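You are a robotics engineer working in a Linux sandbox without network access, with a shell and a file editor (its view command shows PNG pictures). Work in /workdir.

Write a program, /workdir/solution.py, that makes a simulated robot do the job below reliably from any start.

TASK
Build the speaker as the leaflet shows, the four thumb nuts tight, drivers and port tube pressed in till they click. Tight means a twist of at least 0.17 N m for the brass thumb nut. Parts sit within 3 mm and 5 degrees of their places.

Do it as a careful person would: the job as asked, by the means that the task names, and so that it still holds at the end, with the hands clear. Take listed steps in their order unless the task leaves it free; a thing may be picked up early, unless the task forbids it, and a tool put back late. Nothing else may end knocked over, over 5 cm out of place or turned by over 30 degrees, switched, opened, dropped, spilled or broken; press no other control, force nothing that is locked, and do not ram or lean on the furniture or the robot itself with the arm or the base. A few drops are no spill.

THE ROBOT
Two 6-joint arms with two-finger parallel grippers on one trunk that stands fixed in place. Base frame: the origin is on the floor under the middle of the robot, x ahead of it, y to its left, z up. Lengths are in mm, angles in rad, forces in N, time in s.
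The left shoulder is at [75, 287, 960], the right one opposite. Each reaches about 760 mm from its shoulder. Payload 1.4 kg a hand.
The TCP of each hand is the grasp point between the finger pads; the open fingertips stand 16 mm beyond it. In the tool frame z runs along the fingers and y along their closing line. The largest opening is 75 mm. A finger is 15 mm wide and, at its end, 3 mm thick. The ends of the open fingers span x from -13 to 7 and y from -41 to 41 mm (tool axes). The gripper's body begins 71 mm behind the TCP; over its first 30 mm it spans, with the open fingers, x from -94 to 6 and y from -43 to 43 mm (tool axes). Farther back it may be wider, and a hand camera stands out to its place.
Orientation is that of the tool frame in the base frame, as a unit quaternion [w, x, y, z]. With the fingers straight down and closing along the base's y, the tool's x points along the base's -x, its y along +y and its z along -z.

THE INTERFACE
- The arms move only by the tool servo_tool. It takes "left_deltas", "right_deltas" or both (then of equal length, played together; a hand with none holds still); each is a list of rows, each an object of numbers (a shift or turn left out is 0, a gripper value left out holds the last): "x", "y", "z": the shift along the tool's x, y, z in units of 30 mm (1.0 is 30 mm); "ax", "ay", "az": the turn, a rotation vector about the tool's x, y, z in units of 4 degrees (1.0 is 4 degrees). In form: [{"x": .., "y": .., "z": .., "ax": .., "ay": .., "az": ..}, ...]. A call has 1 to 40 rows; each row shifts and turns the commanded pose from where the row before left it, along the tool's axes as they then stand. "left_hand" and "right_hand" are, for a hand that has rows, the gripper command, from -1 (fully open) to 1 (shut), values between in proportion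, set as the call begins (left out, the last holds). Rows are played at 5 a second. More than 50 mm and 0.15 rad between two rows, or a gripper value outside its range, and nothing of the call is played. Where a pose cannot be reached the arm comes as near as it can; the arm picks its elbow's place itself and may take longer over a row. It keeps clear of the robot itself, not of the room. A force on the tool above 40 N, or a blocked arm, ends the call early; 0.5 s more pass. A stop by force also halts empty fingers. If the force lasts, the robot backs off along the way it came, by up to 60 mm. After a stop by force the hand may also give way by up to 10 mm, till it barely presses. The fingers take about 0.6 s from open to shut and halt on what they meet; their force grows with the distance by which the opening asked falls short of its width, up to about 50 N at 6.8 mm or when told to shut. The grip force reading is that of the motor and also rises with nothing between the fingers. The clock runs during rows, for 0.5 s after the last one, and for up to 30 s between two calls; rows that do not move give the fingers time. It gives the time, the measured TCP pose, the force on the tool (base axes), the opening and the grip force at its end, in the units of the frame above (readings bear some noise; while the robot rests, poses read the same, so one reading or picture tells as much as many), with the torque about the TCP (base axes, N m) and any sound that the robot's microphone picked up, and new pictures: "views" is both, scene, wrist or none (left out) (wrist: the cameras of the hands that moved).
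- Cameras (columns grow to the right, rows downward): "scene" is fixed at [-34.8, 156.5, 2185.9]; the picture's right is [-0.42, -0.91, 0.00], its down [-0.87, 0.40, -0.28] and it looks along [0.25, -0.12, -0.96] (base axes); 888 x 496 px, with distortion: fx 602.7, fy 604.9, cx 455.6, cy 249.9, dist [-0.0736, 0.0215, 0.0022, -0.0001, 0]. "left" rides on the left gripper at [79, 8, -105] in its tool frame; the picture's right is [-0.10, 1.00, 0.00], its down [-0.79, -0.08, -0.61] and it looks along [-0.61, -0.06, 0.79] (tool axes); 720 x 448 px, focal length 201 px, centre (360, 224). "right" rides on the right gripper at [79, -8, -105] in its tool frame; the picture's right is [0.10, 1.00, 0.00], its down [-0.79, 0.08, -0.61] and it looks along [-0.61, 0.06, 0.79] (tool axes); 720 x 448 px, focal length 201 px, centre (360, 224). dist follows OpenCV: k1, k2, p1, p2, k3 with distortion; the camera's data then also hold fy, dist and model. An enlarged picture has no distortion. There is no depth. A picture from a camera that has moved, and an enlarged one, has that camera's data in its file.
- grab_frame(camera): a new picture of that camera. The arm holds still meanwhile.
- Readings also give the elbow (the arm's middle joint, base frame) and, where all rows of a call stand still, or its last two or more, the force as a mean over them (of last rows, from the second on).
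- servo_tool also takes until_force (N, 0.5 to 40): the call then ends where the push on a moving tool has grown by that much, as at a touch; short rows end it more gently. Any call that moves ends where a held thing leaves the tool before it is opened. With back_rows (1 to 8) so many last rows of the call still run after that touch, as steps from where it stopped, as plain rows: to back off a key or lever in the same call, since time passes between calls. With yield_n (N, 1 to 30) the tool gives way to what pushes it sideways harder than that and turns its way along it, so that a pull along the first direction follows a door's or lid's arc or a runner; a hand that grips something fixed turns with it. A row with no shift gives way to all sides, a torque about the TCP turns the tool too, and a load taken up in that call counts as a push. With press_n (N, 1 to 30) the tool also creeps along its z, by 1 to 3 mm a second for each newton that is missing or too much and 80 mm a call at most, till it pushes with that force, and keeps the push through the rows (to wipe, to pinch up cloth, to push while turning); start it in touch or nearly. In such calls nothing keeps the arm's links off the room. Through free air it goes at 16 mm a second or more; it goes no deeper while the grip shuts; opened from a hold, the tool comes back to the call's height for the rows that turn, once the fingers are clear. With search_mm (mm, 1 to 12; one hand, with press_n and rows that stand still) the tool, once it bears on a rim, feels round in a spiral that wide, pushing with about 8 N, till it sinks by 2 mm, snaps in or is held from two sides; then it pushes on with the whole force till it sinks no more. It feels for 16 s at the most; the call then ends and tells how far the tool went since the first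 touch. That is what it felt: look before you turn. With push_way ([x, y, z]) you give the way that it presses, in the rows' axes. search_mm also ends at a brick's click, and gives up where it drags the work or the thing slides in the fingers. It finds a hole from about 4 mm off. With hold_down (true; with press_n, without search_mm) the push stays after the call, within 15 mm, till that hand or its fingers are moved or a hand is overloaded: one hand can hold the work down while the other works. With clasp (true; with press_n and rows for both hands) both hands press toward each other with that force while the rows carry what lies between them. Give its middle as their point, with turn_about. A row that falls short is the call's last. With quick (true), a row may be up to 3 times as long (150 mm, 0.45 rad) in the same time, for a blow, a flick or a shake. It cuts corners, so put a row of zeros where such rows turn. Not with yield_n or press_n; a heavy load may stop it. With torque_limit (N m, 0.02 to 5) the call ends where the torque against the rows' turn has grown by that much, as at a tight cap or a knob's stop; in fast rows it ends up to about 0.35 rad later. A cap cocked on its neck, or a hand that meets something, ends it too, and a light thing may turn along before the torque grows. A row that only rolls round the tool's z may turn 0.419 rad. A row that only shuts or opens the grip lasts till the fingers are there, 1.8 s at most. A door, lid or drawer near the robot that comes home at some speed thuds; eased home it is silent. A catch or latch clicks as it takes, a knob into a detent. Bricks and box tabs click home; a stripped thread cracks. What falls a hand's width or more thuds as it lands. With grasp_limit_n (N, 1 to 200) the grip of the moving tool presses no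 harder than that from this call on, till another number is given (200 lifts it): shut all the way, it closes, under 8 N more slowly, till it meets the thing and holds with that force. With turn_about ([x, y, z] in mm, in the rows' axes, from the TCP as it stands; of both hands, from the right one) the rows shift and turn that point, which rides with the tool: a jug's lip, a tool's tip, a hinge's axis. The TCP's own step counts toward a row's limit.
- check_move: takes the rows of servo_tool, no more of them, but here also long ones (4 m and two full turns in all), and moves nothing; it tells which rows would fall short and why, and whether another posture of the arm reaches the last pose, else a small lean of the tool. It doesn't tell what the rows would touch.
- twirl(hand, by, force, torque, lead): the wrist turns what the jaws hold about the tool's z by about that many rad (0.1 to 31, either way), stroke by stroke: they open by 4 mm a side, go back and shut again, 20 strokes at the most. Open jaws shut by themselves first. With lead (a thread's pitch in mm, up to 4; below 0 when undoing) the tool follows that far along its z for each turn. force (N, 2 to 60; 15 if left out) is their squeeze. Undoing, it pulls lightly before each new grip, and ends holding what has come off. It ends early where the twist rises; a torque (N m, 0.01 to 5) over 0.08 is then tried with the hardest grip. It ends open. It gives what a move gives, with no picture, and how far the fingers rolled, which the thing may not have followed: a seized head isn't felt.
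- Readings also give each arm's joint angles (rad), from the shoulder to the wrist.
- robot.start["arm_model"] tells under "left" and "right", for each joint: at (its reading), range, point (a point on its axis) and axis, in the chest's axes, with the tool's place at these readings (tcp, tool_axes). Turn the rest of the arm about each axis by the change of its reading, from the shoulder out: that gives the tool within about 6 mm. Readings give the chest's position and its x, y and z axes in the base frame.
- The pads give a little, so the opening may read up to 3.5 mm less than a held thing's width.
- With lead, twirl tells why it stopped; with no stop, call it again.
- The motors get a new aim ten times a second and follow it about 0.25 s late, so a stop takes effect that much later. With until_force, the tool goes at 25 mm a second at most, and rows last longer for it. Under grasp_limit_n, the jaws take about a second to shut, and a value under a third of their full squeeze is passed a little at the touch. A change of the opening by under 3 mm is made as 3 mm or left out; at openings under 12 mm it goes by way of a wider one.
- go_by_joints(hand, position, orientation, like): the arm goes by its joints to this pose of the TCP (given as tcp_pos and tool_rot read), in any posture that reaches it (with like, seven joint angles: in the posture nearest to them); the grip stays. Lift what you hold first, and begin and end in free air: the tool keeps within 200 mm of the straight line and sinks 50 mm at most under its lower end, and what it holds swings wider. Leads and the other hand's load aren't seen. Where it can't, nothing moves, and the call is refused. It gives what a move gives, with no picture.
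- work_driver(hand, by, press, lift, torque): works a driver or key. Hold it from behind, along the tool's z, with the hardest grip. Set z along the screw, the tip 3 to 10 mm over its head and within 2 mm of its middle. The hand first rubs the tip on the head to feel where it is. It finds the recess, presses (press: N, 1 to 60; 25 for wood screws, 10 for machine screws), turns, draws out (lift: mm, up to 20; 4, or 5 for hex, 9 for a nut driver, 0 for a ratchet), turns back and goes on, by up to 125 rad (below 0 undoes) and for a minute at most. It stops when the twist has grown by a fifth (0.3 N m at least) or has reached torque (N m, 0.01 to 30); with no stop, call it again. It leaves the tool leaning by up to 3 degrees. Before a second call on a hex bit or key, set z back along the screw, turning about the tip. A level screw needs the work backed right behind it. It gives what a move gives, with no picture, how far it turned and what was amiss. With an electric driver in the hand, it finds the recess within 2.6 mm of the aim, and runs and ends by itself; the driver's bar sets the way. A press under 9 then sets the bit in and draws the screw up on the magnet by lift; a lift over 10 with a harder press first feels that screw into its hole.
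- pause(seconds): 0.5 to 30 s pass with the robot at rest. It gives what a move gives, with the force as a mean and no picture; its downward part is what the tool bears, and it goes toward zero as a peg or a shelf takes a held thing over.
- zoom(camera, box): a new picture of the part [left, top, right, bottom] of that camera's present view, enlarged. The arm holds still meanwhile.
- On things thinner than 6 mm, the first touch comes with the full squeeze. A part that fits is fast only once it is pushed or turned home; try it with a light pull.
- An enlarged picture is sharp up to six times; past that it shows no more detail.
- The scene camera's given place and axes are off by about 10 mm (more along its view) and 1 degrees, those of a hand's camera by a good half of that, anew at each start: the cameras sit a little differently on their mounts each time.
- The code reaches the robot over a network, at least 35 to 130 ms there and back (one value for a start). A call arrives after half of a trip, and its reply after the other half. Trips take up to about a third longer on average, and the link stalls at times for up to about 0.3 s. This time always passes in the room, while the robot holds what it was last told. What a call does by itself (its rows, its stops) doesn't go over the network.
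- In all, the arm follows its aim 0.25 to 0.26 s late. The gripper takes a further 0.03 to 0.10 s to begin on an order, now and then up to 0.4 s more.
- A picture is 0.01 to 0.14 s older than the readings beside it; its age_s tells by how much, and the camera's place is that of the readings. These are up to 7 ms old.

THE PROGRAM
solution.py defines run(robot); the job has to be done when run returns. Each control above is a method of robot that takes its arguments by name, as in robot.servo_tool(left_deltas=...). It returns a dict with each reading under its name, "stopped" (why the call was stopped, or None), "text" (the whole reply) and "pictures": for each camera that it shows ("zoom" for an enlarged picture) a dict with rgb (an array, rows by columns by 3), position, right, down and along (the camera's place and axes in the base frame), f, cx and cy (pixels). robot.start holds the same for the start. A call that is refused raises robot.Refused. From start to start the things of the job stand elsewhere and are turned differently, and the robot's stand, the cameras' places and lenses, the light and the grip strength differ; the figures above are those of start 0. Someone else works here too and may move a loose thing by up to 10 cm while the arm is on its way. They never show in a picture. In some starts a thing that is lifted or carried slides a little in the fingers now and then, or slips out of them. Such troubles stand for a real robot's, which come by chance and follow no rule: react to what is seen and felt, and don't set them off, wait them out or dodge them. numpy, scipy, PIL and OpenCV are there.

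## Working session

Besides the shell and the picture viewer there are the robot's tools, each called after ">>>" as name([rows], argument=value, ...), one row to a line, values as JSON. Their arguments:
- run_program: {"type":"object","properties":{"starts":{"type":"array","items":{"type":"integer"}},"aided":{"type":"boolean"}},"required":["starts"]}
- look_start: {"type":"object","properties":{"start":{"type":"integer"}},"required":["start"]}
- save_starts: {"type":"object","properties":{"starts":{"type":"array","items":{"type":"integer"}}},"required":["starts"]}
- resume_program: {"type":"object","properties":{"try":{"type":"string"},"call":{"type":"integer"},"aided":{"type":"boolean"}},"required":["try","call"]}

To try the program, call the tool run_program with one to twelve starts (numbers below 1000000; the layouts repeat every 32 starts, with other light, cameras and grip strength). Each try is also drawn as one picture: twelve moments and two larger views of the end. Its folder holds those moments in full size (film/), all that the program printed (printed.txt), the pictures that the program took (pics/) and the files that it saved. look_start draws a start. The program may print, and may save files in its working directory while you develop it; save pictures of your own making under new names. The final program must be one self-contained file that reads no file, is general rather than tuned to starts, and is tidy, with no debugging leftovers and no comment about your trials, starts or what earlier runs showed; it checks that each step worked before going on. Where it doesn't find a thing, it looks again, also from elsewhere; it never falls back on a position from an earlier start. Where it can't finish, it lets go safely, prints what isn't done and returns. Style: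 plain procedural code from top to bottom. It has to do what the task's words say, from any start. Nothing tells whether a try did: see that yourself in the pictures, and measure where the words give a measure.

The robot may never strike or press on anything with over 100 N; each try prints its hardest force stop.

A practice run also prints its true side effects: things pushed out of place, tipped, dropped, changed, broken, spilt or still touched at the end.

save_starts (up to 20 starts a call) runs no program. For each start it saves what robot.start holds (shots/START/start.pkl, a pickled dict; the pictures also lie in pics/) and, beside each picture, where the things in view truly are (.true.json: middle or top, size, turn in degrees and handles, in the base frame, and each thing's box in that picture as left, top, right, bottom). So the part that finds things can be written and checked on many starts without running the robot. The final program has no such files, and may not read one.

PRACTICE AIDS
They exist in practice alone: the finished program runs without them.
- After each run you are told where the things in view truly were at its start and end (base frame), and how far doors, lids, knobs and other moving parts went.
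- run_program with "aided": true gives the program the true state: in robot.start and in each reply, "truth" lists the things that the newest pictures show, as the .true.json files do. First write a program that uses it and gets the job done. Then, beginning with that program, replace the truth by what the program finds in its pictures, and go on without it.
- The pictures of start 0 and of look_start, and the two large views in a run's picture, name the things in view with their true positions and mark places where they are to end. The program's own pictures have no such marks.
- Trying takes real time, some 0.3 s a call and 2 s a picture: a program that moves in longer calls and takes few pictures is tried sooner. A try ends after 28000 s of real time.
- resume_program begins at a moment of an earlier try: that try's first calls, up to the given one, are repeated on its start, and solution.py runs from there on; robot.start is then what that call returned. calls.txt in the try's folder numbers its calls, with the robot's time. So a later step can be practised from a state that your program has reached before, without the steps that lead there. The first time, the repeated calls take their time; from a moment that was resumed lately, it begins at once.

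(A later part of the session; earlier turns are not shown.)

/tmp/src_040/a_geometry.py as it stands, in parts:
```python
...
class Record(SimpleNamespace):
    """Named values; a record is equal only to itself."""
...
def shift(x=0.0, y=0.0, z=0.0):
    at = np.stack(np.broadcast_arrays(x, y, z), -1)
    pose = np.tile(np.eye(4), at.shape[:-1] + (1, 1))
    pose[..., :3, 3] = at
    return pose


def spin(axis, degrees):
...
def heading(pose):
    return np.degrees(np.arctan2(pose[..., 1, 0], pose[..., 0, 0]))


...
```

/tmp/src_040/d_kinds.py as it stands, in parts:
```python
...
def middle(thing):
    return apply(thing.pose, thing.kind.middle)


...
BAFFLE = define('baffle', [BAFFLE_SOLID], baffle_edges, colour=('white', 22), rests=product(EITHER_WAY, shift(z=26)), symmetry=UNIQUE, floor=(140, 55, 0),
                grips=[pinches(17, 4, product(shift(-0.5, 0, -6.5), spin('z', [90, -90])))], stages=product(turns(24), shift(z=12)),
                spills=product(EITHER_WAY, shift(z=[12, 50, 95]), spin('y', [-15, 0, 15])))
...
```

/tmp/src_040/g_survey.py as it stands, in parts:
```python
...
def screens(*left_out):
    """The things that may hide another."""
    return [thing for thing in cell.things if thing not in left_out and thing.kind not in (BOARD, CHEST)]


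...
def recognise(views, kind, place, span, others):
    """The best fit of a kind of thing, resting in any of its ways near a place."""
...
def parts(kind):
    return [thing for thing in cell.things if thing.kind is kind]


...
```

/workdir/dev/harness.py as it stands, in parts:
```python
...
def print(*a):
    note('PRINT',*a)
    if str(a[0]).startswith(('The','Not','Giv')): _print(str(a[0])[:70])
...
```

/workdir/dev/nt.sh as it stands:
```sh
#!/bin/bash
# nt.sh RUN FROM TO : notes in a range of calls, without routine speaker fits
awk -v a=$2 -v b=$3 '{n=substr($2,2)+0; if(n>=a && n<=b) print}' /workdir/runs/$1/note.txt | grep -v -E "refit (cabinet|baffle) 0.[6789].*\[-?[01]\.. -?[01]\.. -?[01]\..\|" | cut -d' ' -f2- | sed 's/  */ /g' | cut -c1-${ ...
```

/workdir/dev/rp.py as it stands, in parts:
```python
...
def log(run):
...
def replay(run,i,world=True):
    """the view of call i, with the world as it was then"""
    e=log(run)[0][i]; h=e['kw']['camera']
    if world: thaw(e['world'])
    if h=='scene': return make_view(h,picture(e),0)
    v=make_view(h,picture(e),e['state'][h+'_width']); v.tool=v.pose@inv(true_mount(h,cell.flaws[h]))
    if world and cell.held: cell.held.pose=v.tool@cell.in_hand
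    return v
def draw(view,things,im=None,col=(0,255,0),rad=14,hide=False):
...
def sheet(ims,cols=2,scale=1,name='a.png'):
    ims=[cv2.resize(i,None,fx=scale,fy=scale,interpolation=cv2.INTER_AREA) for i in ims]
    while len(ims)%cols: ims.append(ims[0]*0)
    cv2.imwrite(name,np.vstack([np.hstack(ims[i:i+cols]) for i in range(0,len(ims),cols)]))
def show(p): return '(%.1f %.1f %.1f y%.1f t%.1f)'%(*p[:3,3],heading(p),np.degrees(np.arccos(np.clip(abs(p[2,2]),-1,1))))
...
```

>>> run_program(starts=[128,133,134,136,139,143,147,149,151,152,153,157], aided=true)

```text
start 128: the program ran to its end; ended at 2314 s after 1015 calls; force stops 0; side effects: none; picture: runs/041_start128/film.png
truly, at the start (base frame, mm): speaker cabinet middle [454.0, 77.0, 794.0], turned -23.0 degrees; crossover middle [404.0, 330.0, 770.0], turned -93.0 degrees; window brace middle [410.0, 450.0, 782.0], turned -93.0 degrees; damping pad middle [304.0, 425.0, 768.0], turned -1.0 degrees; damping pad middle [333.0, 296.0, 768.0], turned -48.0 degrees; speaker baffle middle [524.0, 359.0, 768.0], turned -93.0 degrees; woofer middle [582.0, -135.0, 768.0], turned 2.0 degrees; woofer middle [354.0, -269.0, 768.0], turned -169.0 degrees; tweeter middle [392.0, -106.0, 761.0], turned -171.0 degrees; port tube middle [560.0, -326.0, 765.0], turned 170.0 degrees; brass thumb nut middle [493.0, -86.0, 755.0], turned 40.0 degrees; brass thumb nut middle [510.0, -184.0, 755.0], turned 102.0 degrees; brass thumb nut middle [384.0, -332.0, 755.0], turned -133.0 degrees; brass thumb nut middle [445.0, -208.0, 755.0], turned -19.0 degrees; driver parts board middle [445.0, -212.0, 746.0], turned -90.0 degrees; cabinet parts board middle [436.0, 363.0, 753.0], turned -93.0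 degrees
truly, at the end (base frame, mm): speaker cabinet middle [400.0, 162.0, 794.0], turned 0.0 degrees; crossover middle [363.0, 162.0, 769.0], turned -1.0 degrees; window brace middle [407.0, 162.0, 789.0], turned 90.0 degrees; damping pad middle [457.0, 162.0, 775.0], turned -180.0 degrees; damping pad middle [314.0, 163.0, 775.0], turned 0.0 degrees; speaker baffle middle [409.0, 162.0, 831.0], turned 0.0 degrees; woofer middle [326.0, 162.0, 826.0], turned 39.0 degrees; woofer middle [440.0, 162.0, 826.0], turned 36.0 degrees; tweeter middle [383.0, 162.0, 833.0], turned -168.0 degrees; port tube middle [501.0, 162.0, 819.0], turned -55.0 degrees; brass thumb nut middle [533.0, 201.0, 844.0], turned -161.0 degrees; brass thumb nut middle [532.0, 121.0, 844.0], turned -48.0 degrees; brass thumb nut middle [285.0, 202.0, 844.0], turned -47.0 degrees; brass thumb nut middle [284.0, 122.0, 844.0], turned 160.0 degrees; cabinet parts board middle [436.0, 363.0, 753.0], turned -93.0 degrees
The speaker is built.
JUDGE []
t 2313 real 2115 from 02:50

start 133: the program ran to its end; ended at 1351 s after 619 calls; force stops 0; side effects: none; picture: runs/041_start133/film.png
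truly, at the start (base frame, mm): speaker cabinet middle [321.0, -102.0, 794.0], turned 97.0 degrees; crossover middle [351.0, 207.0, 767.0], turned -92.0 degrees; window brace middle [373.0, 297.0, 782.0], turned -89.0 degrees; damping pad middle [293.0, 270.0, 768.0], turned 1.0 degrees; damping pad middle [283.0, 188.0, 768.0], turned 174.0 degrees; speaker baffle middle [492.0, 214.0, 768.0], turned -89.0 degrees; woofer middle [578.0, -365.0, 760.0], turned 60.0 degrees; woofer middle [353.0, -510.0, 768.0], turned -126.0 degrees; tweeter middle [359.0, -378.0, 761.0], turned 87.0 degrees; port tube middle [471.0, -530.0, 767.0], turned -67.0 degrees; brass thumb nut middle [271.0, -312.0, 755.0], turned 33.0 degrees; brass thumb nut middle [324.0, -322.0, 755.0], turned -72.0 degrees; brass thumb nut middle [249.0, -356.0, 755.0], turned 98.0 degrees; brass thumb nut middle [214.0, -537.0, 751.0], turned -90.0 degrees; cabinet parts board middle [404.0, 212.0, 753.0], turned -89.0 degrees; driver parts board middle [395.0, -412.0, 746.0], turned -90.0 degrees
truly, at the end (base frame, mm): speaker cabinet middle [306.0, -77.0, 794.0], turned -89.0 degrees; crossover middle [306.0, -39.0, 769.0], turned -89.0 degrees; window brace middle [307.0, -82.0, 789.0], turned 1.0 degrees; damping pad middle [305.0, -135.0, 775.0], turned 91.0 degrees; damping pad middle [306.0, 10.0, 775.0], turned 91.0 degrees; speaker baffle middle [306.0, -85.0, 831.0], turned -89.0 degrees; woofer middle [305.0, -2.0, 826.0], turned 95.0 degrees; woofer middle [307.0, -116.0, 826.0], turned -16.0 degrees; tweeter middle [306.0, -59.0, 833.0], turned -114.0 degrees; port tube middle [308.0, -177.0, 819.0], turned 162.0 degrees; brass thumb nut middle [265.0, 39.0, 844.0], turned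 157.0 degrees; brass thumb nut middle [348.0, -208.0, 844.0], turned -19.0 degrees; brass thumb nut middle [268.0, -209.0, 844.0], turned -69.0 degrees; brass thumb nut middle [345.0, 40.0, 844.0], turned 45.0 degrees; driver parts board middle [395.0, -412.0, 746.0], turned -90.0 degrees; blue plug middle [502.0, 444.0, 747.0], turned -90.0 degrees
The speaker is built.
JUDGE []
t 1350 real 1383 from 02:50

start 134: the program ran to its end; ended at 1554 s after 729 calls; force stops 0; side effects: none; picture: runs/041_start134/film.png
truly, at the start (base frame, mm): speaker cabinet middle [492.0, 19.0, 794.0], turned -91.0 degrees; crossover middle [420.0, 221.0, 764.0], turned -88.0 degrees; window brace middle [402.0, 412.0, 782.0], turned -90.0 degrees; damping pad middle [322.0, 361.0, 768.0], turned -44.0 degrees; damping pad middle [328.0, 297.0, 768.0], turned -90.0 degrees; speaker baffle middle [521.0, 328.0, 768.0], turned -90.0 degrees; woofer middle [629.0, -257.0, 760.0], turned -117.0 degrees; woofer middle [428.0, -316.0, 768.0], turned 98.0 degrees; tweeter middle [380.0, -229.0, 761.0], turned -46.0 degrees; port tube middle [574.0, -438.0, 767.0], turned -96.0 degrees; brass thumb nut middle [602.0, -159.0, 751.0], turned -83.0 degrees; brass thumb nut middle [348.0, -118.0, 747.0], turned -32.0 degrees; brass thumb nut middle [302.0, -325.0, 755.0], turned 150.0 degrees; brass thumb nut middle [498.0, -314.0, 755.0], turned 118.0 degrees; driver parts board middle [447.0, -329.0, 746.0], turned -86.0 degrees; cabinet parts board middle [433.0, 327.0, 753.0], turned -90.0 degrees
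truly, at the end (base frame, mm): speaker cabinet middle [391.0, 17.0, 794.0], turned -73.0 degrees; crossover middle [380.0, 52.0, 769.0], turned -73.0 degrees; window brace middle [393.0, 11.0, 789.0], turned -162.0 degrees; damping pad middle [408.0, -39.0, 775.0], turned -74.0 degrees; damping pad middle [365.0, 99.0, 775.0], turned -73.0 degrees; speaker baffle middle [393.0, 10.0, 831.0], turned -72.0 degrees; woofer middle [403.0, -20.0, 826.0], turned -83.0 degrees; woofer middle [368.0, 89.0, 826.0], turned -81.0 degrees; tweeter middle [385.0, 34.0, 833.0], turned -27.0 degrees; port tube middle [421.0, -78.0, 819.0], turned 68.0 degrees; brass thumb nut middle [394.0, 140.0, 844.0], turned 77.0 degrees; brass thumb nut middle [469.0, -97.0, 844.0], turned -90.0 degrees; brass thumb nut middle [318.0, 116.0, 844.0], turned -153.0 degrees; brass thumb nut middle [392.0, -121.0, 844.0], turned 164.0 degrees; cabinet parts board middle [433.0, 327.0, 753.0], turned -90.0 degrees; driver parts board middle [447.0, -329.0, 746.0], turned -86.0 degrees
The speaker is built.
JUDGE []
t 1553 real 1595 from 02:50

start 136: the program ran to its end; ended at 1250 s after 507 calls; force stops 0; side effects: speaker nut on the floor; picture: runs/041_start136/film.png
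truly, at the start (base frame, mm): speaker cabinet middle [493.0, 88.0, 794.0], turned -173.0 degrees; crossover middle [431.0, 221.0, 761.0], turned 14.0 degrees; window brace middle [448.0, 471.0, 782.0], turned -86.0 degrees; damping pad middle [368.0, 488.0, 768.0], turned -114.0 degrees; damping pad middle [362.0, 349.0, 768.0], turned 96.0 degrees; speaker baffle middle [572.0, 395.0, 768.0], turned -86.0 degrees; woofer middle [585.0, -146.0, 768.0], turned 38.0 degrees; woofer middle [510.0, -253.0, 768.0], turned 30.0 degrees; tweeter middle [390.0, -69.0, 753.0], turned -114.0 degrees; port tube middle [484.0, -355.0, 765.0], turned -119.0 degrees; brass thumb nut middle [527.0, -71.0, 747.0], turned 173.0 degrees; brass thumb nut middle [480.0, -170.0, 755.0], turned 56.0 degrees; brass thumb nut middle [652.0, -296.0, 755.0], turned 51.0 degrees; brass thumb nut middle [591.0, -251.0, 755.0], turned 175.0 degrees; cabinet parts board middle [485.0, 389.0, 753.0], turned -86.0 degrees; driver parts board middle [506.0, -263.0, 746.0], turned -90.0 degrees
truly, at the end (base frame, mm): speaker cabinet middle [470.0, 97.0, 794.0], turned -121.0 degrees; crossover middle [490.0, 129.0, 769.0], turned -121.0 degrees; window brace middle [467.0, 92.0, 789.0], turned 149.0 degrees; damping pad middle [441.0, 49.0, 775.0], turned -121.0 degrees; damping pad middle [515.0, 172.0, 775.0], turned -121.0 degrees; speaker baffle middle [466.0, 90.0, 831.0], turned -121.0 degrees; woofer middle [585.0, -146.0, 768.0], turned 38.0 degrees; woofer middle [510.0, -253.0, 768.0], turned 30.0 degrees; tweeter middle [390.0, -69.0, 753.0], turned -114.0 degrees; port tube middle [469.0, -348.0, 765.0], turned 161.0 degrees; brass thumb nut middle [437.0, -37.0, 850.0],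 turned 160.0 degrees; brass thumb nut middle [495.0, 217.0, 850.0], turned 170.0 degrees; brass thumb nut middle [300.0, 5.0, 7.0], turned 146.0 degrees; brass thumb nut middle [369.0, 4.0, 850.0], turned -113.0 degrees; cabinet parts board middle [485.0, 389.0, 753.0], turned -86.0 degrees
Giving up: a thumb nut was not found
Not done: thumb nut, thumb nut, thumb nut, thumb nut, woofer, woofer, 
JUDGE ['thumb nut [-0.1  0.7  6. ] y0 t0', 'thumb nut [ 0.3 -0.4  6. ] y0 t0', 'thumb nut [-0.3  1.3  6. ] y0 t0', 'thumb nut [  0.3 -80.4   6. ] y0 t0', 'woofer [223.1 223.7 -57. ] y0 t0', 'woofer [109.1 223.7 -57. ] y0 t0', 'tweeter [200.5  17.  -79. ] y0 t0', 'port tube [281.6 228.4 -53.5] y0 t84']
t 1249 real 1114 from 02:50

start 139: the program ran to its end; ended at 1498 s after 697 calls; force stops 0; side effects: none; picture: runs/041_start139/film.png
truly, at the start (base frame, mm): speaker cabinet middle [507.0, 21.0, 794.0], turned 160.0 degrees; crossover middle [518.0, 281.0, 770.0], turned 157.0 degrees; window brace middle [510.0, 409.0, 782.0], turned -91.0 degrees; damping pad middle [434.0, 371.0, 768.0], turned -15.0 degrees; damping pad middle [428.0, 296.0, 768.0], turned -144.0 degrees; speaker baffle middle [627.0, 322.0, 768.0], turned -91.0 degrees; woofer middle [635.0, -182.0, 768.0], turned -90.0 degrees; woofer middle [578.0, -363.0, 768.0], turned 76.0 degrees; tweeter middle [478.0, -152.0, 761.0], turned 172.0 degrees; port tube middle [431.0, -344.0, 765.0], turned 49.0 degrees; brass thumb nut middle [473.0, -221.0, 755.0], turned -38.0 degrees; brass thumb nut middle [415.0, -209.0, 755.0], turned 155.0 degrees; brass thumb nut middle [376.0, -410.0, 747.0], turned 77.0 degrees; brass thumb nut middle [655.0, -371.0, 755.0], turned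 -55.0 degrees; driver parts board middle [545.0, -262.0, 746.0], turned -90.0 degrees; cabinet parts board middle [539.0, 323.0, 753.0], turned -91.0 degrees
truly, at the end (base frame, mm): speaker cabinet middle [414.0, 33.0, 794.0], turned -89.0 degrees; window brace middle [414.0, 27.0, 789.0], turned -179.0 degrees; damping pad middle [416.0, -23.0, 775.0], turned -89.0 degrees; damping pad middle [412.0, 118.0, 775.0], turned 91.0 degrees; speaker baffle middle [415.0, 25.0, 831.0], turned -89.0 degrees; woofer middle [413.0, 108.0, 826.0], turned -59.0 degrees; woofer middle [415.0, -6.0, 826.0], turned 134.0 degrees; tweeter middle [414.0, 51.0, 833.0], turned 171.0 degrees; port tube middle [416.0, -67.0, 819.0], turned -28.0 degrees; brass thumb nut middle [372.0, 149.0, 844.0], turned -15.0 degrees; brass thumb nut middle [456.0, -98.0, 844.0], turned 121.0 degrees; brass thumb nut middle [376.0, -99.0, 844.0], turned -173.0 degrees; brass thumb nut middle [452.0, 150.0, 844.0], turned 43.0 degrees
The speaker is built.
JUDGE ['damping pad [-2.   1.  -0.1] y0 t0']
t 1498 real 1545 from 02:50

start 143: the program ran to its end; ended at 1823 s after 838 calls; force stops 0; side effects: none; picture: runs/041_start143/film.png
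truly, at the start (base frame, mm): speaker cabinet middle [581.0, 53.0, 794.0], turned -89.0 degrees; crossover middle [476.0, 262.0, 765.0], turned -141.0 degrees; window brace middle [453.0, 460.0, 782.0], turned -86.0 degrees; damping pad middle [365.0, 445.0, 768.0], turned 124.0 degrees; damping pad middle [389.0, 374.0, 768.0], turned -106.0 degrees; speaker baffle middle [577.0, 384.0, 768.0], turned -86.0 degrees; woofer middle [585.0, -155.0, 768.0], turned -27.0 degrees; woofer middle [502.0, -363.0, 768.0], turned -22.0 degrees; tweeter middle [499.0, -161.0, 761.0], turned 128.0 degrees; port tube middle [604.0, -304.0, 765.0], turned 144.0 degrees; brass thumb nut middle [415.0, -224.0, 755.0], turned 103.0 degrees; brass thumb nut middle [398.0, -62.0, 747.0], turned 36.0 degrees; brass thumb nut middle [314.0, -290.0, 751.0], turned -88.0 degrees; brass thumb nut middle [325.0, -242.0, 750.0], turned -16.0 degrees; driver parts board middle [495.0, -262.0, 746.0], turned -90.0 degrees; cabinet parts board middle [490.0, 377.0, 753.0], turned -86.0 degrees
truly, at the end (base frame, mm): speaker cabinet middle [433.0, 102.0, 794.0], turned -135.0 degrees; crossover middle [459.0, 128.0, 769.0], turned -135.0 degrees; window brace middle [428.0, 99.0, 789.0], turned 135.0 degrees; damping pad middle [392.0, 62.0, 775.0], turned 44.0 degrees; damping pad middle [493.0, 163.0, 775.0], turned -135.0 degrees; speaker baffle middle [427.0, 96.0, 831.0], turned -135.0 degrees; woofer middle [486.0, 154.0, 826.0], turned 66.0 degrees; woofer middle [405.0, 74.0, 826.0], turned 47.0 degrees; tweeter middle [446.0, 114.0, 833.0], turned -171.0 degrees; port tube middle [362.0, 31.0, 819.0], turned -133.0 degrees; brass thumb nut middle [487.0, 212.0, 844.0], turned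 161.0 degrees; brass thumb nut middle [368.0, -20.0, 844.0], turned -18.0 degrees; brass thumb nut middle [544.0, 155.0, 844.0], turned 129.0 degrees; brass thumb nut middle [311.0, 37.0, 844.0], turned -115.0 degrees; cabinet parts board middle [490.0, 377.0, 753.0], turned -86.0 degrees
The speaker is built.
JUDGE []
t 1822 real 1723 from 02:50

start 147: the program ran to its end; ended at 1990 s after 917 calls; force stops 0; side effects: none; picture: runs/041_start147/film.png
truly, at the start (base frame, mm): speaker cabinet middle [479.0, 52.0, 794.0], turned 164.0 degrees; crossover middle [405.0, 228.0, 763.0], turned 48.0 degrees; window brace middle [465.0, 467.0, 782.0], turned -90.0 degrees; damping pad middle [381.0, 467.0, 768.0], turned 96.0 degrees; damping pad middle [397.0, 393.0, 768.0], turned -172.0 degrees; speaker baffle middle [583.0, 382.0, 768.0], turned -90.0 degrees; woofer middle [624.0, -101.0, 760.0], turned 176.0 degrees; woofer middle [535.0, -348.0, 768.0], turned 67.0 degrees; tweeter middle [670.0, -192.0, 753.0], turned 30.0 degrees; port tube middle [476.0, -237.0, 765.0], turned 167.0 degrees; brass thumb nut middle [573.0, -226.0, 755.0], turned 124.0 degrees; brass thumb nut middle [469.0, -181.0, 755.0], turned 66.0 degrees; brass thumb nut middle [639.0, -361.0, 755.0], turned -172.0 degrees; brass thumb nut middle [456.0, -313.0, 755.0], turned -115.0 degrees; cabinet parts board middle [495.0, 382.0, 753.0], turned -90.0 degrees; driver parts board middle [495.0, -262.0, 746.0], turned -90.0 degrees
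truly, at the end (base frame, mm): speaker cabinet middle [363.0, 41.0, 794.0], turned -92.0 degrees; crossover middle [364.0, 78.0, 769.0], turned -92.0 degrees; window brace middle [363.0, 34.0, 789.0], turned -2.0 degrees; damping pad middle [361.0, -18.0, 775.0], turned 88.0 degrees; damping pad middle [367.0, 126.0, 775.0], turned 88.0 degrees; speaker baffle middle [364.0, 32.0, 831.0], turned -92.0 degrees; woofer middle [366.0, 115.0, 826.0], turned 30.0 degrees; woofer middle [363.0, 2.0, 826.0], turned 118.0 degrees; tweeter middle [364.0, 58.0, 833.0], turned 59.0 degrees; port tube middle [361.0, -59.0, 819.0], turned -124.0 degrees; brass thumb nut middle [327.0, 158.0, 844.0], turned 132.0 degrees; brass thumb nut middle [399.0, -93.0, 844.0], turned -25.0 degrees; brass thumb nut middle [407.0, 155.0, 844.0], turned -109.0 degrees; brass thumb nut middle [319.0, -90.0, 844.0], turned -144.0 degrees; cabinet parts board middle [495.0, 382.0, 753.0], turned -90.0 degrees
The speaker is built.
JUDGE []
t 1989 real 1973 from 02:50

start 149: the program ran to its end; ended at 1294 s after 615 calls; force stops 0; side effects: none; picture: runs/041_start149/film.png
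truly, at the start (base frame, mm): speaker cabinet middle [370.0, -79.0, 794.0], turned -178.0 degrees; crossover middle [355.0, 94.0, 767.0], turned -108.0 degrees; window brace middle [356.0, 248.0, 782.0], turned -92.0 degrees; damping pad middle [275.0, 226.0, 768.0], turned -2.0 degrees; damping pad middle [278.0, 92.0, 768.0], turned 149.0 degrees; speaker baffle middle [471.0, 158.0, 768.0], turned -92.0 degrees; woofer middle [522.0, -359.0, 768.0], turned 44.0 degrees; woofer middle [325.0, -494.0, 768.0], turned 160.0 degrees; tweeter middle [512.0, -216.0, 753.0], turned -57.0 degrees; port tube middle [377.0, -400.0, 765.0], turned -14.0 degrees; brass thumb nut middle [300.0, -286.0, 755.0], turned 7.0 degrees; brass thumb nut middle [364.0, -220.0, 747.0], turned 44.0 degrees; brass thumb nut middle [518.0, -465.0, 755.0], turned -95.0 degrees; brass thumb nut middle [248.0, -297.0, 755.0], turned -41.0 degrees; cabinet parts board middle [383.0, 162.0, 753.0], turned -92.0 degrees; driver parts board middle [395.0, -412.0, 746.0], turned -90.0 degrees
truly, at the end (base frame, mm): speaker cabinet middle [393.0, -78.0, 794.0], turned -179.0 degrees; crossover middle [430.0, -77.0, 769.0], turned -180.0 degrees; window brace middle [387.0, -78.0, 789.0], turned -89.0 degrees; damping pad middle [336.0, -80.0, 775.0], turned 1.0 degrees; damping pad middle [477.0, -77.0, 775.0], turned -179.0 degrees; speaker baffle middle [385.0, -78.0, 831.0], turned -179.0 degrees; woofer middle [468.0, -77.0, 826.0], turned 73.0 degrees; woofer middle [354.0, -79.0, 826.0], turned -54.0 degrees; tweeter middle [411.0, -78.0, 833.0], turned -58.0 degrees; port tube middle [293.0, -79.0, 819.0], turned -28.0 degrees; brass thumb nut middle [508.0, -37.0, 844.0], turned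 -155.0 degrees; brass thumb nut middle [261.0, -119.0, 844.0], turned 34.0 degrees; brass thumb nut middle [509.0, -117.0, 844.0], turned -106.0 degrees; brass thumb nut middle [260.0, -39.0, 844.0], turned 149.0 degrees; driver parts board middle [395.0, -412.0, 746.0], turned -90.0 degrees; blue plug middle [502.0, 444.0, 747.0], turned -90.0 degrees
The speaker is built.
JUDGE []
t 1293 real 1339 from 02:50

start 151: the program ran to its end; ended at 1463 s after 681 calls; force stops 0; side effects: none; picture: runs/041_start151/film.png
truly, at the start (base frame, mm): speaker cabinet middle [470.0, -86.0, 794.0], turned -93.0 degrees; crossover middle [404.0, 159.0, 768.0], turned -59.0 degrees; window brace middle [407.0, 310.0, 782.0], turned -89.0 degrees; damping pad middle [326.0, 266.0, 768.0], turned 84.0 degrees; damping pad middle [330.0, 164.0, 768.0], turned 1.0 degrees; speaker baffle middle [527.0, 227.0, 768.0], turned -89.0 degrees; woofer middle [337.0, -202.0, 760.0], turned 39.0 degrees; woofer middle [445.0, -522.0, 768.0], turned -9.0 degrees; tweeter middle [435.0, -296.0, 761.0], turned -130.0 degrees; port tube middle [569.0, -520.0, 765.0], turned -78.0 degrees; brass thumb nut middle [628.0, -332.0, 747.0], turned 40.0 degrees; brass thumb nut middle [507.0, -313.0, 755.0], turned -31.0 degrees; brass thumb nut middle [273.0, -427.0, 750.0], turned 22.0 degrees; brass thumb nut middle [417.0, -398.0, 755.0], turned -172.0 degrees; cabinet parts board middle [439.0, 226.0, 753.0], turned -89.0 degrees; driver parts board middle [443.0, -412.0, 746.0], turned -90.0 degrees
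truly, at the end (base frame, mm): speaker cabinet middle [394.0, -68.0, 794.0], turned -73.0 degrees; crossover middle [382.0, -33.0, 769.0], turned -72.0 degrees; window brace middle [395.0, -74.0, 789.0], turned 17.0 degrees; damping pad middle [410.0, -125.0, 775.0], turned -73.0 degrees; damping pad middle [366.0, 14.0, 775.0], turned -73.0 degrees; speaker baffle middle [396.0, -76.0, 831.0], turned -73.0 degrees; woofer middle [372.0, 3.0, 826.0], turned 73.0 degrees; woofer middle [406.0, -106.0, 826.0], turned 91.0 degrees; tweeter middle [389.0, -51.0, 833.0], turned 15.0 degrees; port tube middle [424.0, -164.0, 819.0], turned -1.0 degrees; brass thumb nut middle [398.0, 55.0, 844.0], turned 56.0 degrees; brass thumb nut middle [471.0, -182.0, 844.0], turned -1.0 degrees; brass thumb nut middle [394.0, -206.0, 844.0], turned -134.0 degrees; brass thumb nut middle [321.0, 31.0, 844.0], turned -53.0 degrees; driver parts board middle [443.0, -412.0, 746.0], turned -90.0 degrees; cabinet parts board middle [439.0, 226.0, 753.0], turned -89.0 degrees
The speaker is built.
JUDGE ['damping pad [-0.6 -2.8 -0.1] y0 t0']
t 1463 real 1554 from 02:50

start 152: the program ran to its end; ended at 1575 s after 689 calls; force stops 0; side effects: none; picture: runs/041_start152/film.png
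truly, at the start (base frame, mm): speaker cabinet middle [538.0, -33.0, 794.0], turned -174.0 degrees; crossover middle [526.0, 158.0, 766.0], turned -2.0 degrees; window brace middle [515.0, 317.0, 782.0], turned -90.0 degrees; damping pad middle [444.0, 337.0, 768.0], turned -127.0 degrees; damping pad middle [445.0, 204.0, 768.0], turned -39.0 degrees; speaker baffle middle [633.0, 232.0, 768.0], turned -90.0 degrees; woofer middle [581.0, -198.0, 760.0], turned 107.0 degrees; woofer middle [653.0, -492.0, 768.0], turned 127.0 degrees; tweeter middle [451.0, -245.0, 753.0], turned 88.0 degrees; port tube middle [560.0, -425.0, 765.0], turned -11.0 degrees; brass thumb nut middle [511.0, -256.0, 747.0], turned -176.0 degrees; brass thumb nut middle [534.0, -357.0, 755.0], turned 62.0 degrees; brass thumb nut middle [486.0, -538.0, 755.0], turned -168.0 degrees; brass thumb nut middle [610.0, -409.0, 755.0], turned -123.0 degrees; cabinet parts board middle [545.0, 232.0, 753.0], turned -90.0 degrees; driver parts board middle [552.0, -434.0, 746.0], turned -91.0 degrees
truly, at the end (base frame, mm): speaker cabinet middle [418.0, -58.0, 794.0], turned -91.0 degrees; crossover middle [419.0, -21.0, 769.0], turned -91.0 degrees; window brace middle [418.0, -64.0, 789.0], turned -1.0 degrees; damping pad middle [416.0, -116.0, 775.0], turned -92.0 degrees; damping pad middle [420.0, 27.0, 775.0], turned -90.0 degrees; speaker baffle middle [418.0, -66.0, 831.0], turned -90.0 degrees; woofer middle [418.0, 17.0, 826.0], turned 134.0 degrees; woofer middle [417.0, -97.0, 826.0], turned 125.0 degrees; tweeter middle [418.0, -40.0, 833.0], turned -137.0 degrees; port tube middle [417.0, -158.0, 819.0], turned -91.0 degrees; brass thumb nut middle [457.0, -190.0, 844.0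], turned 102.0 degrees; brass thumb nut middle [379.0, 58.0, 844.0], turned -126.0 degrees; brass thumb nut middle [459.0, 58.0, 844.0], turned 115.0 degrees; brass thumb nut middle [377.0, -189.0, 844.0], turned -145.0 degrees
The speaker is built.
JUDGE []
t 1575 real 1545 from 02:50

start 153: the program ran to its end; ended at 2069 s after 748 calls; force stops 0; side effects: none; picture: runs/041_start153/film.png
truly, at the start (base frame, mm): speaker cabinet middle [492.0, -14.0, 794.0], turned -96.0 degrees; crossover middle [515.0, 216.0, 766.0], turned 121.0 degrees; window brace middle [515.0, 383.0, 782.0], turned -91.0 degrees; damping pad middle [426.0, 396.0, 768.0], turned 104.0 degrees; damping pad middle [448.0, 244.0, 768.0], turned 0.0 degrees; speaker baffle middle [632.0, 296.0, 768.0], turned -91.0 degrees; woofer middle [635.0, -282.0, 768.0], turned -90.0 degrees; woofer middle [572.0, -420.0, 768.0], turned -177.0 degrees; tweeter middle [483.0, -307.0, 761.0], turned 176.0 degrees; port tube middle [509.0, -415.0, 765.0], turned 10.0 degrees; brass thumb nut middle [719.0, -288.0, 747.0], turned 18.0 degrees; brass thumb nut middle [709.0, -174.0, 747.0], turned 24.0 degrees; brass thumb nut middle [404.0, -324.0, 755.0], turned -1.0 degrees; brass thumb nut middle [414.0, -398.0, 755.0], turned -64.0 degrees; cabinet parts board middle [544.0, 297.0, 753.0], turned -91.0 degrees; driver parts board middle [545.0, -362.0, 746.0], turned -90.0 degrees
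truly, at the end (base frame, mm): speaker cabinet middle [407.0, 15.0, 794.0], turned -91.0 degrees; crossover middle [407.0, 52.0, 769.0], turned -91.0 degrees; window brace middle [407.0, 9.0, 789.0], turned 179.0 degrees; damping pad middle [404.0, -44.0, 775.0], turned 88.0 degrees; damping pad middle [409.0, 102.0, 775.0], turned -91.0 degrees; speaker baffle middle [407.0, 8.0, 831.0], turned -91.0 degrees; woofer middle [635.0, -282.0, 768.0], turned -90.0 degrees; woofer middle [572.0, -420.0, 768.0], turned -177.0 degrees; tweeter middle [483.0, -307.0, 761.0], turned 176.0 degrees; port tube middle [513.0, -433.0, 765.0], turned -70.0 degrees; brass thumb nut middle [719.0, -288.0, 747.0], turned 18.0 degrees; brass thumb nut middle [364.0, -116.0, 850.0], turned 140.0 degrees; brass thumb nut middle [444.0, -118.0, 850.0], turned 8.0 degrees; brass thumb nut middle [369.0, 132.0, 850.0], turned -62.0 degrees
Giving up: a thumb nut was not found
Not done: thumb nut, thumb nut, thumb nut, thumb nut, woofer, woofer, 
JUDGE ['damping pad [ 1.  -2.  -0.1] y-1 t0', 'thumb nut [ 0.3 -0.7  6. ] y0 t0', 'thumb nut [-0.3 -0.   6. ] y0 t0', 'thumb nut [-0.3 -0.7  6. ] y0 t0', 'thumb nut [ -0.3 -80.    6. ] y0 t0', 'woofer [367.  233.1 -57. ] y0 t0', 'woofer [253.  233.1 -57. ] y0 t0', 'tweeter [337.6  81.7 -71. ] y0 t0', 'port tube [345.7 113.9 -53.5] y0 t84']
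t 2069 real 1787 from 02:50

start 157: the program ran to its end; ended at 1078 s after 478 calls; force stops 0; side effects: none; picture: runs/041_start157/film.png
truly, at the start (base frame, mm): speaker cabinet middle [470.0, 117.0, 794.0], turned 86.0 degrees; crossover middle [357.0, 308.0, 766.0], turned 92.0 degrees; window brace middle [357.0, 529.0, 782.0], turned -91.0 degrees; damping pad middle [271.0, 538.0, 768.0], turned 135.0 degrees; damping pad middle [273.0, 339.0, 768.0], turned 0.0 degrees; speaker baffle middle [474.0, 443.0, 768.0], turned -91.0 degrees; woofer middle [338.0, -18.0, 760.0], turned 136.0 degrees; woofer middle [414.0, -314.0, 768.0], turned -74.0 degrees; tweeter middle [359.0, -157.0, 761.0], turned 136.0 degrees; port tube middle [506.0, -180.0, 765.0], turned 151.0 degrees; brass thumb nut middle [480.0, -51.0, 751.0], turned 178.0 degrees; brass thumb nut middle [419.0, -128.0, 755.0], turned -122.0 degrees; brass thumb nut middle [252.0, -188.0, 755.0], turned 152.0 degrees; brass thumb nut middle [330.0, -319.0, 755.0], turned -79.0 degrees; driver parts board middle [395.0, -212.0, 746.0], turned -90.0 degrees; cabinet parts board middle [386.0, 444.0, 753.0], turned -91.0 degrees
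truly, at the end (base frame, mm): speaker cabinet middle [374.0, 153.0, 794.0], turned -134.0 degrees; crossover middle [400.0, 180.0, 769.0], turned -134.0 degrees; window brace middle [370.0, 148.0, 789.0], turned 136.0 degrees; damping pad middle [333.0, 111.0, 775.0], turned 46.0 degrees; damping pad middle [435.0, 214.0, 775.0], turned -134.0 degrees; speaker baffle middle [460.0, 442.0, 768.0], turned -92.0 degrees; woofer middle [330.0, -13.0, 763.0], turned 153.0 degrees; woofer middle [414.0, -314.0, 768.0], turned -74.0 degrees; tweeter middle [359.0, -157.0, 761.0], turned 136.0 degrees; port tube middle [506.0, -180.0, 765.0], turned 151.0 degrees; brass thumb nut middle [480.0, -51.0, 751.0], turned 178.0 degrees; brass thumb nut middle [419.0, -128.0, 755.0], turned -122.0 degrees; brass thumb nut middle [252.0, -188.0, 755.0], turned 152.0 degrees; brass thumb nut middle [330.0, -319.0, 755.0], turned -79.0 degrees; cabinet parts board middle [386.0, 444.0, 753.0], turned -91.0 degrees; driver parts board middle [395.0, -212.0, 746.0], turned -90.0 degrees
Giving up: it did not work in 24 attempts
Not done: baffle, thumb nut, thumb nut, thumb nut, thumb nut, woofer, 
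JUDGE ['baffle [-275.6 -138.9  -62.5] y42 t0', 'thumb nut [-58.9 178.  -93. ] y0 t90', 'thumb nut [189.1 258.  -93. ] y0 t90', 'thumb nut [-58.9 258.  -93. ] y0 t90', 'thumb nut [189.1 178.  -93. ] y0 t90', 'woofer [224.   83.7 -62. ] y0 t69', 'woofer [110.   83.7 -62. ] y0 t69', 'tweeter [250.4 204.6 -71. ] y0 t0', 'port tube [ 47.4 326.4 -53.5] y0 t84']
t 1078 real 879 from 02:50
```

```bash
cd /workdir; python3 dev/sumry.py 041 | cut -c1-900 | sed 's/damping pad/pad/g; s/held thing left tool; com*//g'
```

```text
041_start128: CAl CRl. PAl. PAl~ PAl. BRl. BAl.. NUr> <#180 r5 (right hand): > (#180 lost NU) LC--+ NUr>+ NUl.5+ NUr....+ NUr>+ NUl.13+ NUr>- (#443 lost NU)C---R+ NUl.. T T T T WOr.24 <#790 woofer does not go in> L WOr...P WOr> WOl...P TWl.P TUr> TUr> TUl.8P <#1014 The speaker is built.> 2314s
041_start133: CAr CRl. PAl. PAl. <#116 pad is off its place> L PAr. BRl.. BAl. NUr.. NUr.... NUr.. NUr> NUr.7 T T T T WOr.P WOr.P TWr.P TUr> TUr~ TUr.P <#618 The speaker is built.> 1351s
041_start134: CAl CRl. PAl. PAl. BRl. BAl. NUr... NUr.. NUr... NUr> NUr> NUl.19 T T T T WOr.P WOr.P TWr.P TUr> TUr.19P <#728 The speaker is built.> 1553s
041_start136: CAl CRl> CRl. PAl.8 PAl. BRl. BAl. NUr.. NUr> NUl.17 NUr.. NUr> NUl <#387 r5 (left hand): > (#387 lost NU) {#388 thud, thud} LC---R---R---RR <#503 Giving up: a thumb nut was not found> <#506 Not done: thumb nut, thumb nut, thumb nut,> 1250s
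041_start139: CAr CRl. PAl.5 PAl. <#130 pad is off its place> L PAr. BRl.5 BAl.. NUr.. NUr.9 NUr.. NUr> NUl.. T T T T WOr.6P WOr....P TWr.P TUr> TUr...P <#696 The speaker is built.> 1498s
041_start143: CAl CRl> CRl. PAl. <#109 pad is off its place> L PAl. <#133 pad is off its place> L PAl. PAl <#164 pad was missed> (#164 lost PA) LC+ PAl. BRl.5 BAl... NUr.. NUr> NUl... NUr~ NUr... NUr> NUl> NUl.5 T T T T WOr> WOl.P WOr.5P TWr> TWl.P TUr> TUl> TUl....P <#837 The speaker is built.> 1823s
041_start147: CAr CRl. PAl. PAl. BRl.24 <#278 window brace does not go in> L BRl.12 <#374 window brace has slid in hand> L BRl. BAl.. NUr... NUr.. NUr... NUr> NUl.5 T T T T WOr> WOl.P WOr..P TWr> TWl.P TUr> TUr> TUr...P <#916 The speaker is built.> 1990s
041_start149: CAr CRr. PAr <#82 pad has slid in hand> L PAr. PAl. BRl.. BAl. NUr.. NUr.7 NUr... NUr.... T T T T WOr.P WOr.P TWr.P TUr> TUr.P <#614 The speaker is built.> 1294s
041_start151: CAr CRl. PAl.. PAl> PAr. BRl.18 BAl. NUr.. NUr.... NUr~ NUr.. NUr.. T T T T WOr..P WOr.P TWr.P TUr> TUr....P <#680 The speaker is built.> 1463s
041_start152: CAr CRl.. PAl (#78 lost PA)~C+ PAl.+ PAl. BRl. BAl.. NUr... NUr.7 NUr... NUr <#293 r9 (right hand): > (#293 lost NU) LC+ NUr>~ NUr>+ NUr.7 T T T T WOr....P WOr> WOr.P TWr.P TUr> TUr.P <#688 The speaker is built.> 1575s
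041_start153: CAr <#40 r6 (right hand): > L CAr <#52 cabinet has slipped out of hand> L CAl CRl. PAl. <#118 pad is off its place> L PAl. PAl. <#163 pad is off its place> L PAr. <#187 pad is off its place> L PAr. BRl.. BAl. NUr (#266 lost NU)~C+ NUr..++ NUr...- (#346 lost NU)C-R---R--R---R--- NUr>C--R---R---R---R+ NUr..C---R---R--R--R-- <#744 Giving up: a thumb nut was not found> <#747 Not done: thumb nut, thumb nut, thumb nut,> 2069s
041_start157: <#30 cabinet was not found; looking again>RR CAl CRl. PAl. PAl. BRl. BAl <#168 r5 (left hand): > (#168 lost BA) LC-+ (#188 lost BA) <#188 no way was found to bring a baffle to its > LC+ (#201 lost BA) <#201 no way was found to bring a baffle to its > LC+ (#214 lost BA) <#214 no way was found to bring a baffle to its > LC+ (#227 lost BA) <#227 no way was found to bring a baffle to its > LC+ (#240 lost BA) <#240 no way was found to bring a baffle to its > LC+ (#253 lost BA) <#253 no way was found to bring a baffle to its > LC+ (#266 lost BA) <#266 no way was found to bring a baffle to its > LC+ (#279 lost BA) <#279 no way was found to bring a baffle to its > LC+ (#292 lost BA) <#292 no way was found to bring a baffle to its > LC+ (#305 lost BA) <#305 no way was found to bring a baffle to its > LC+ (#318 lost BA) <#318 no way was found to bring a baff
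```

```bash
cd /workdir; dev/nt.sh 041_start157 158 192 200 | grep -v PECK | head -40; dev/nt.sh 041_start157 0 60 120 | head -12
```

```text
#159 refit window brace 0.84 n112 [0.5 -0.7 0.2|-0.1 -0.2 0.3]
#159 refit window brace 0.83 n112 [0.9 -1.1 -0.5|0.2 -0.1 0.2]
#159 CHECKPOINT fill baffle real 303 cpu 28
#161 TAKE baffle (492.6 427.1 772.6 y-93.3 t0.8) left span 17 (491.1 427.7 778.0 y176.8 t7.2) merit 0.95 final (377.2 134.7 837.0 y-136.4 t0.0)
#167 taken F [-0.5 0.2 -2.5] T [-0.03 -0.01 -0.02] w 19.7 g 59.2 
#168 STOP servo_tool stopped in row 5 (left hand): the held thing left the tool; the commanded pose is now the measured one
#168 PRINT stopped in row 5 (left hand): the held thing left the tool; the commanded pose is now the measured one; trying again
#168 GET CLEAR F [-0.7 0.2 -0.2] T [-0.03 0. 0.01] w 0.0 g 41.5 
#168 FORGET baffle (490.6 368.9 885.4 y-100.0 t0.3)
#171 LOOK AGAIN
#172 CHECKPOINT fill baffle real 318 cpu 28
#174 CHANGED baffle ['(438.0 432.0 768.0 y0.0 t0.0)'] TRUE ['460 442 768 y-92 t0'] cab ['374 153 794 y-134 t0'] (382.9 140.2 794.5 y0.0 t0.0)
#174 INSPECT baffle (438.0 432.0 768.0 y0.0 t0.0)
#180 refit baffle 0.10 n42 [-6.0 6.0 0.8|0.3 0.2 -0.3]
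#180 refit baffle 0.23 n60 [-2.5 1.7 0.8|-1.6 -1.0 -0.6]
#180 refit baffle 0.36 n127 [5.3 -9.4 0.8|-0.1 4.0 -0.0]
#180 refit baffle 0.30 n81 [-0.8 -1.9 0.7|0.3 0.5 1.9]
#180 inspected False (438.0 432.0 768.0 y90.0 t0.0) up 1.00 TRUE ['460 442 768 y-92 t0']
#180 INSPECT baffle (490.6 368.9 768.0 y0.0 t0.0)
#186 refit baffle 0.17 n56 [-8.9 3.4 -0.7|-0.3 1.0 0.3]
#186 refit baffle 0.50 n168 [-2.0 -3.1 4.5|0.1 1.0 -0.0]
#186 refit baffle 0.51 n173 [-2.3 0.0 2.9|-0.3 -0.3 -0.1]
#186 refit baffle 0.52 n174 [-0.1 -0.1 0.2|-0.0 0.1 -0.0]
#186 inspected True (474.5 361.1 766.9 y85.9 t1.1) up 1.00 TRUE ['460 442 768 y-92 t0']
#188 FORGET baffle (474.4 361.2 772.9 y85.9 t1.1)
#188 PRINT no way was found to bring a baffle to its place; trying again
#188 GET CLEAR F [ 0.8 -0.6 1. ] T [0.01 0. 0. ] w 40.0 g 0.0 
#190 LOOK AGAIN
#191 CHECKPOINT fill baffle real 351 cpu 35
#0 LOOK ROUND left 0
#15 LOOK ROUND right 0
#30 PRINT the cabinet was not found; looking again
#30 LOOK ROUND left 30
#43 LOOK ROUND right 30
#58 parts board (405.0 431.4 746.0 y-3.0 t0.0) 
#58 parts board (389.5 -224.9 746.0 y-2.1 t0.0) 
#58 cabinet (476.3 100.8 794.5 y83.5 t0.0) placed
#58 baffle (490.9 425.7 768.0 y-93.0 t0.0) 
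#58 leaflet (706.5 118.9 869.8 y-9.6 t2.6) 
#58 window brace (379.3 517.0 782.3 y87.0 t1.0) 
#58 crossover (370.3 296.2 766.3 y89.3 t1.8) 
```

```bash
cd /workdir/dev; cat > t1.py <<'EOF'
from rp import *
import time
run='041_start157'
L,E=log(run)
ims=[]
for idx in ((176,178,180),(182,184,186)):
    V=[replay(run,i) for i in idx]; t=parts(BAFFLE)[0]; at=middle(t); others=screens(t); print('lead',show(t.pose),[round(v.f) for v in V])
    for span in (22,50,75):
        t0=time.time(); F=[recognise([v],BAFFLE,shift(*at)@spin('z',heading(t.pose)),span,others) for v in V]
        print(span,[(show(f.pose),round(float(f.share),2)) for f in F],round(time.time()-t0,1))
    ims+=[draw(v,[Record(kind=BAFFLE,pose=f.pose)]) for v,f in zip(V,F)]
sheet(ims,3,0.66)
EOF
python3 t1.py
```

```text
lead (438.0 432.0 774.0 y90.0 t0.0) [450, 475, 501]
22 [('(457.2 408.4 797.3 y-85.3 t16.3)', 0.29), ('(438.5 417.1 799.2 y86.4 t2.0)', 0.43), ('(451.2 406.6 800.3 y-86.5 t13.1)', 0.26)] 1.4
50 [('(477.5 426.0 774.0 y-94.3 t0.7)', 0.91), ('(480.4 426.1 771.5 y-94.5 t0.4)', 0.89), ('(477.2 422.3 773.6 y-94.4 t0.7)', 0.86)] 1.4
75 [('(477.9 426.1 773.6 y-94.2 t0.6)', 0.91), ('(480.4 426.1 771.5 y-94.5 t0.4)', 0.89), ('(477.7 422.9 773.1 y-94.4 t0.7)', 0.87)] 1.4
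lead (490.6 368.9 774.0 y-100.0 t0.0) [460, 471, 457]
22 [('(477.0 363.8 766.4 y86.2 t3.3)', 0.45), ('(476.7 361.1 770.0 y86.0 t0.8)', 0.46), ('(471.4 354.5 778.2 y85.1 t1.7)', 0.52)] 1.4
50 [('(472.8 422.8 780.9 y-95.7 t2.7)', 0.55), ('(485.3 423.7 765.4 y-95.0 t2.1)', 0.55), ('(476.9 420.9 776.3 y-94.6 t1.0)', 0.84)] 1.4
75 [('(477.2 426.0 774.3 y-94.2 t0.8)', 0.9), ('(479.0 427.7 772.5 y-94.1 t0.2)', 0.86), ('(478.2 423.1 774.4 y-94.3 t0.7)', 0.9)] 1.6
```

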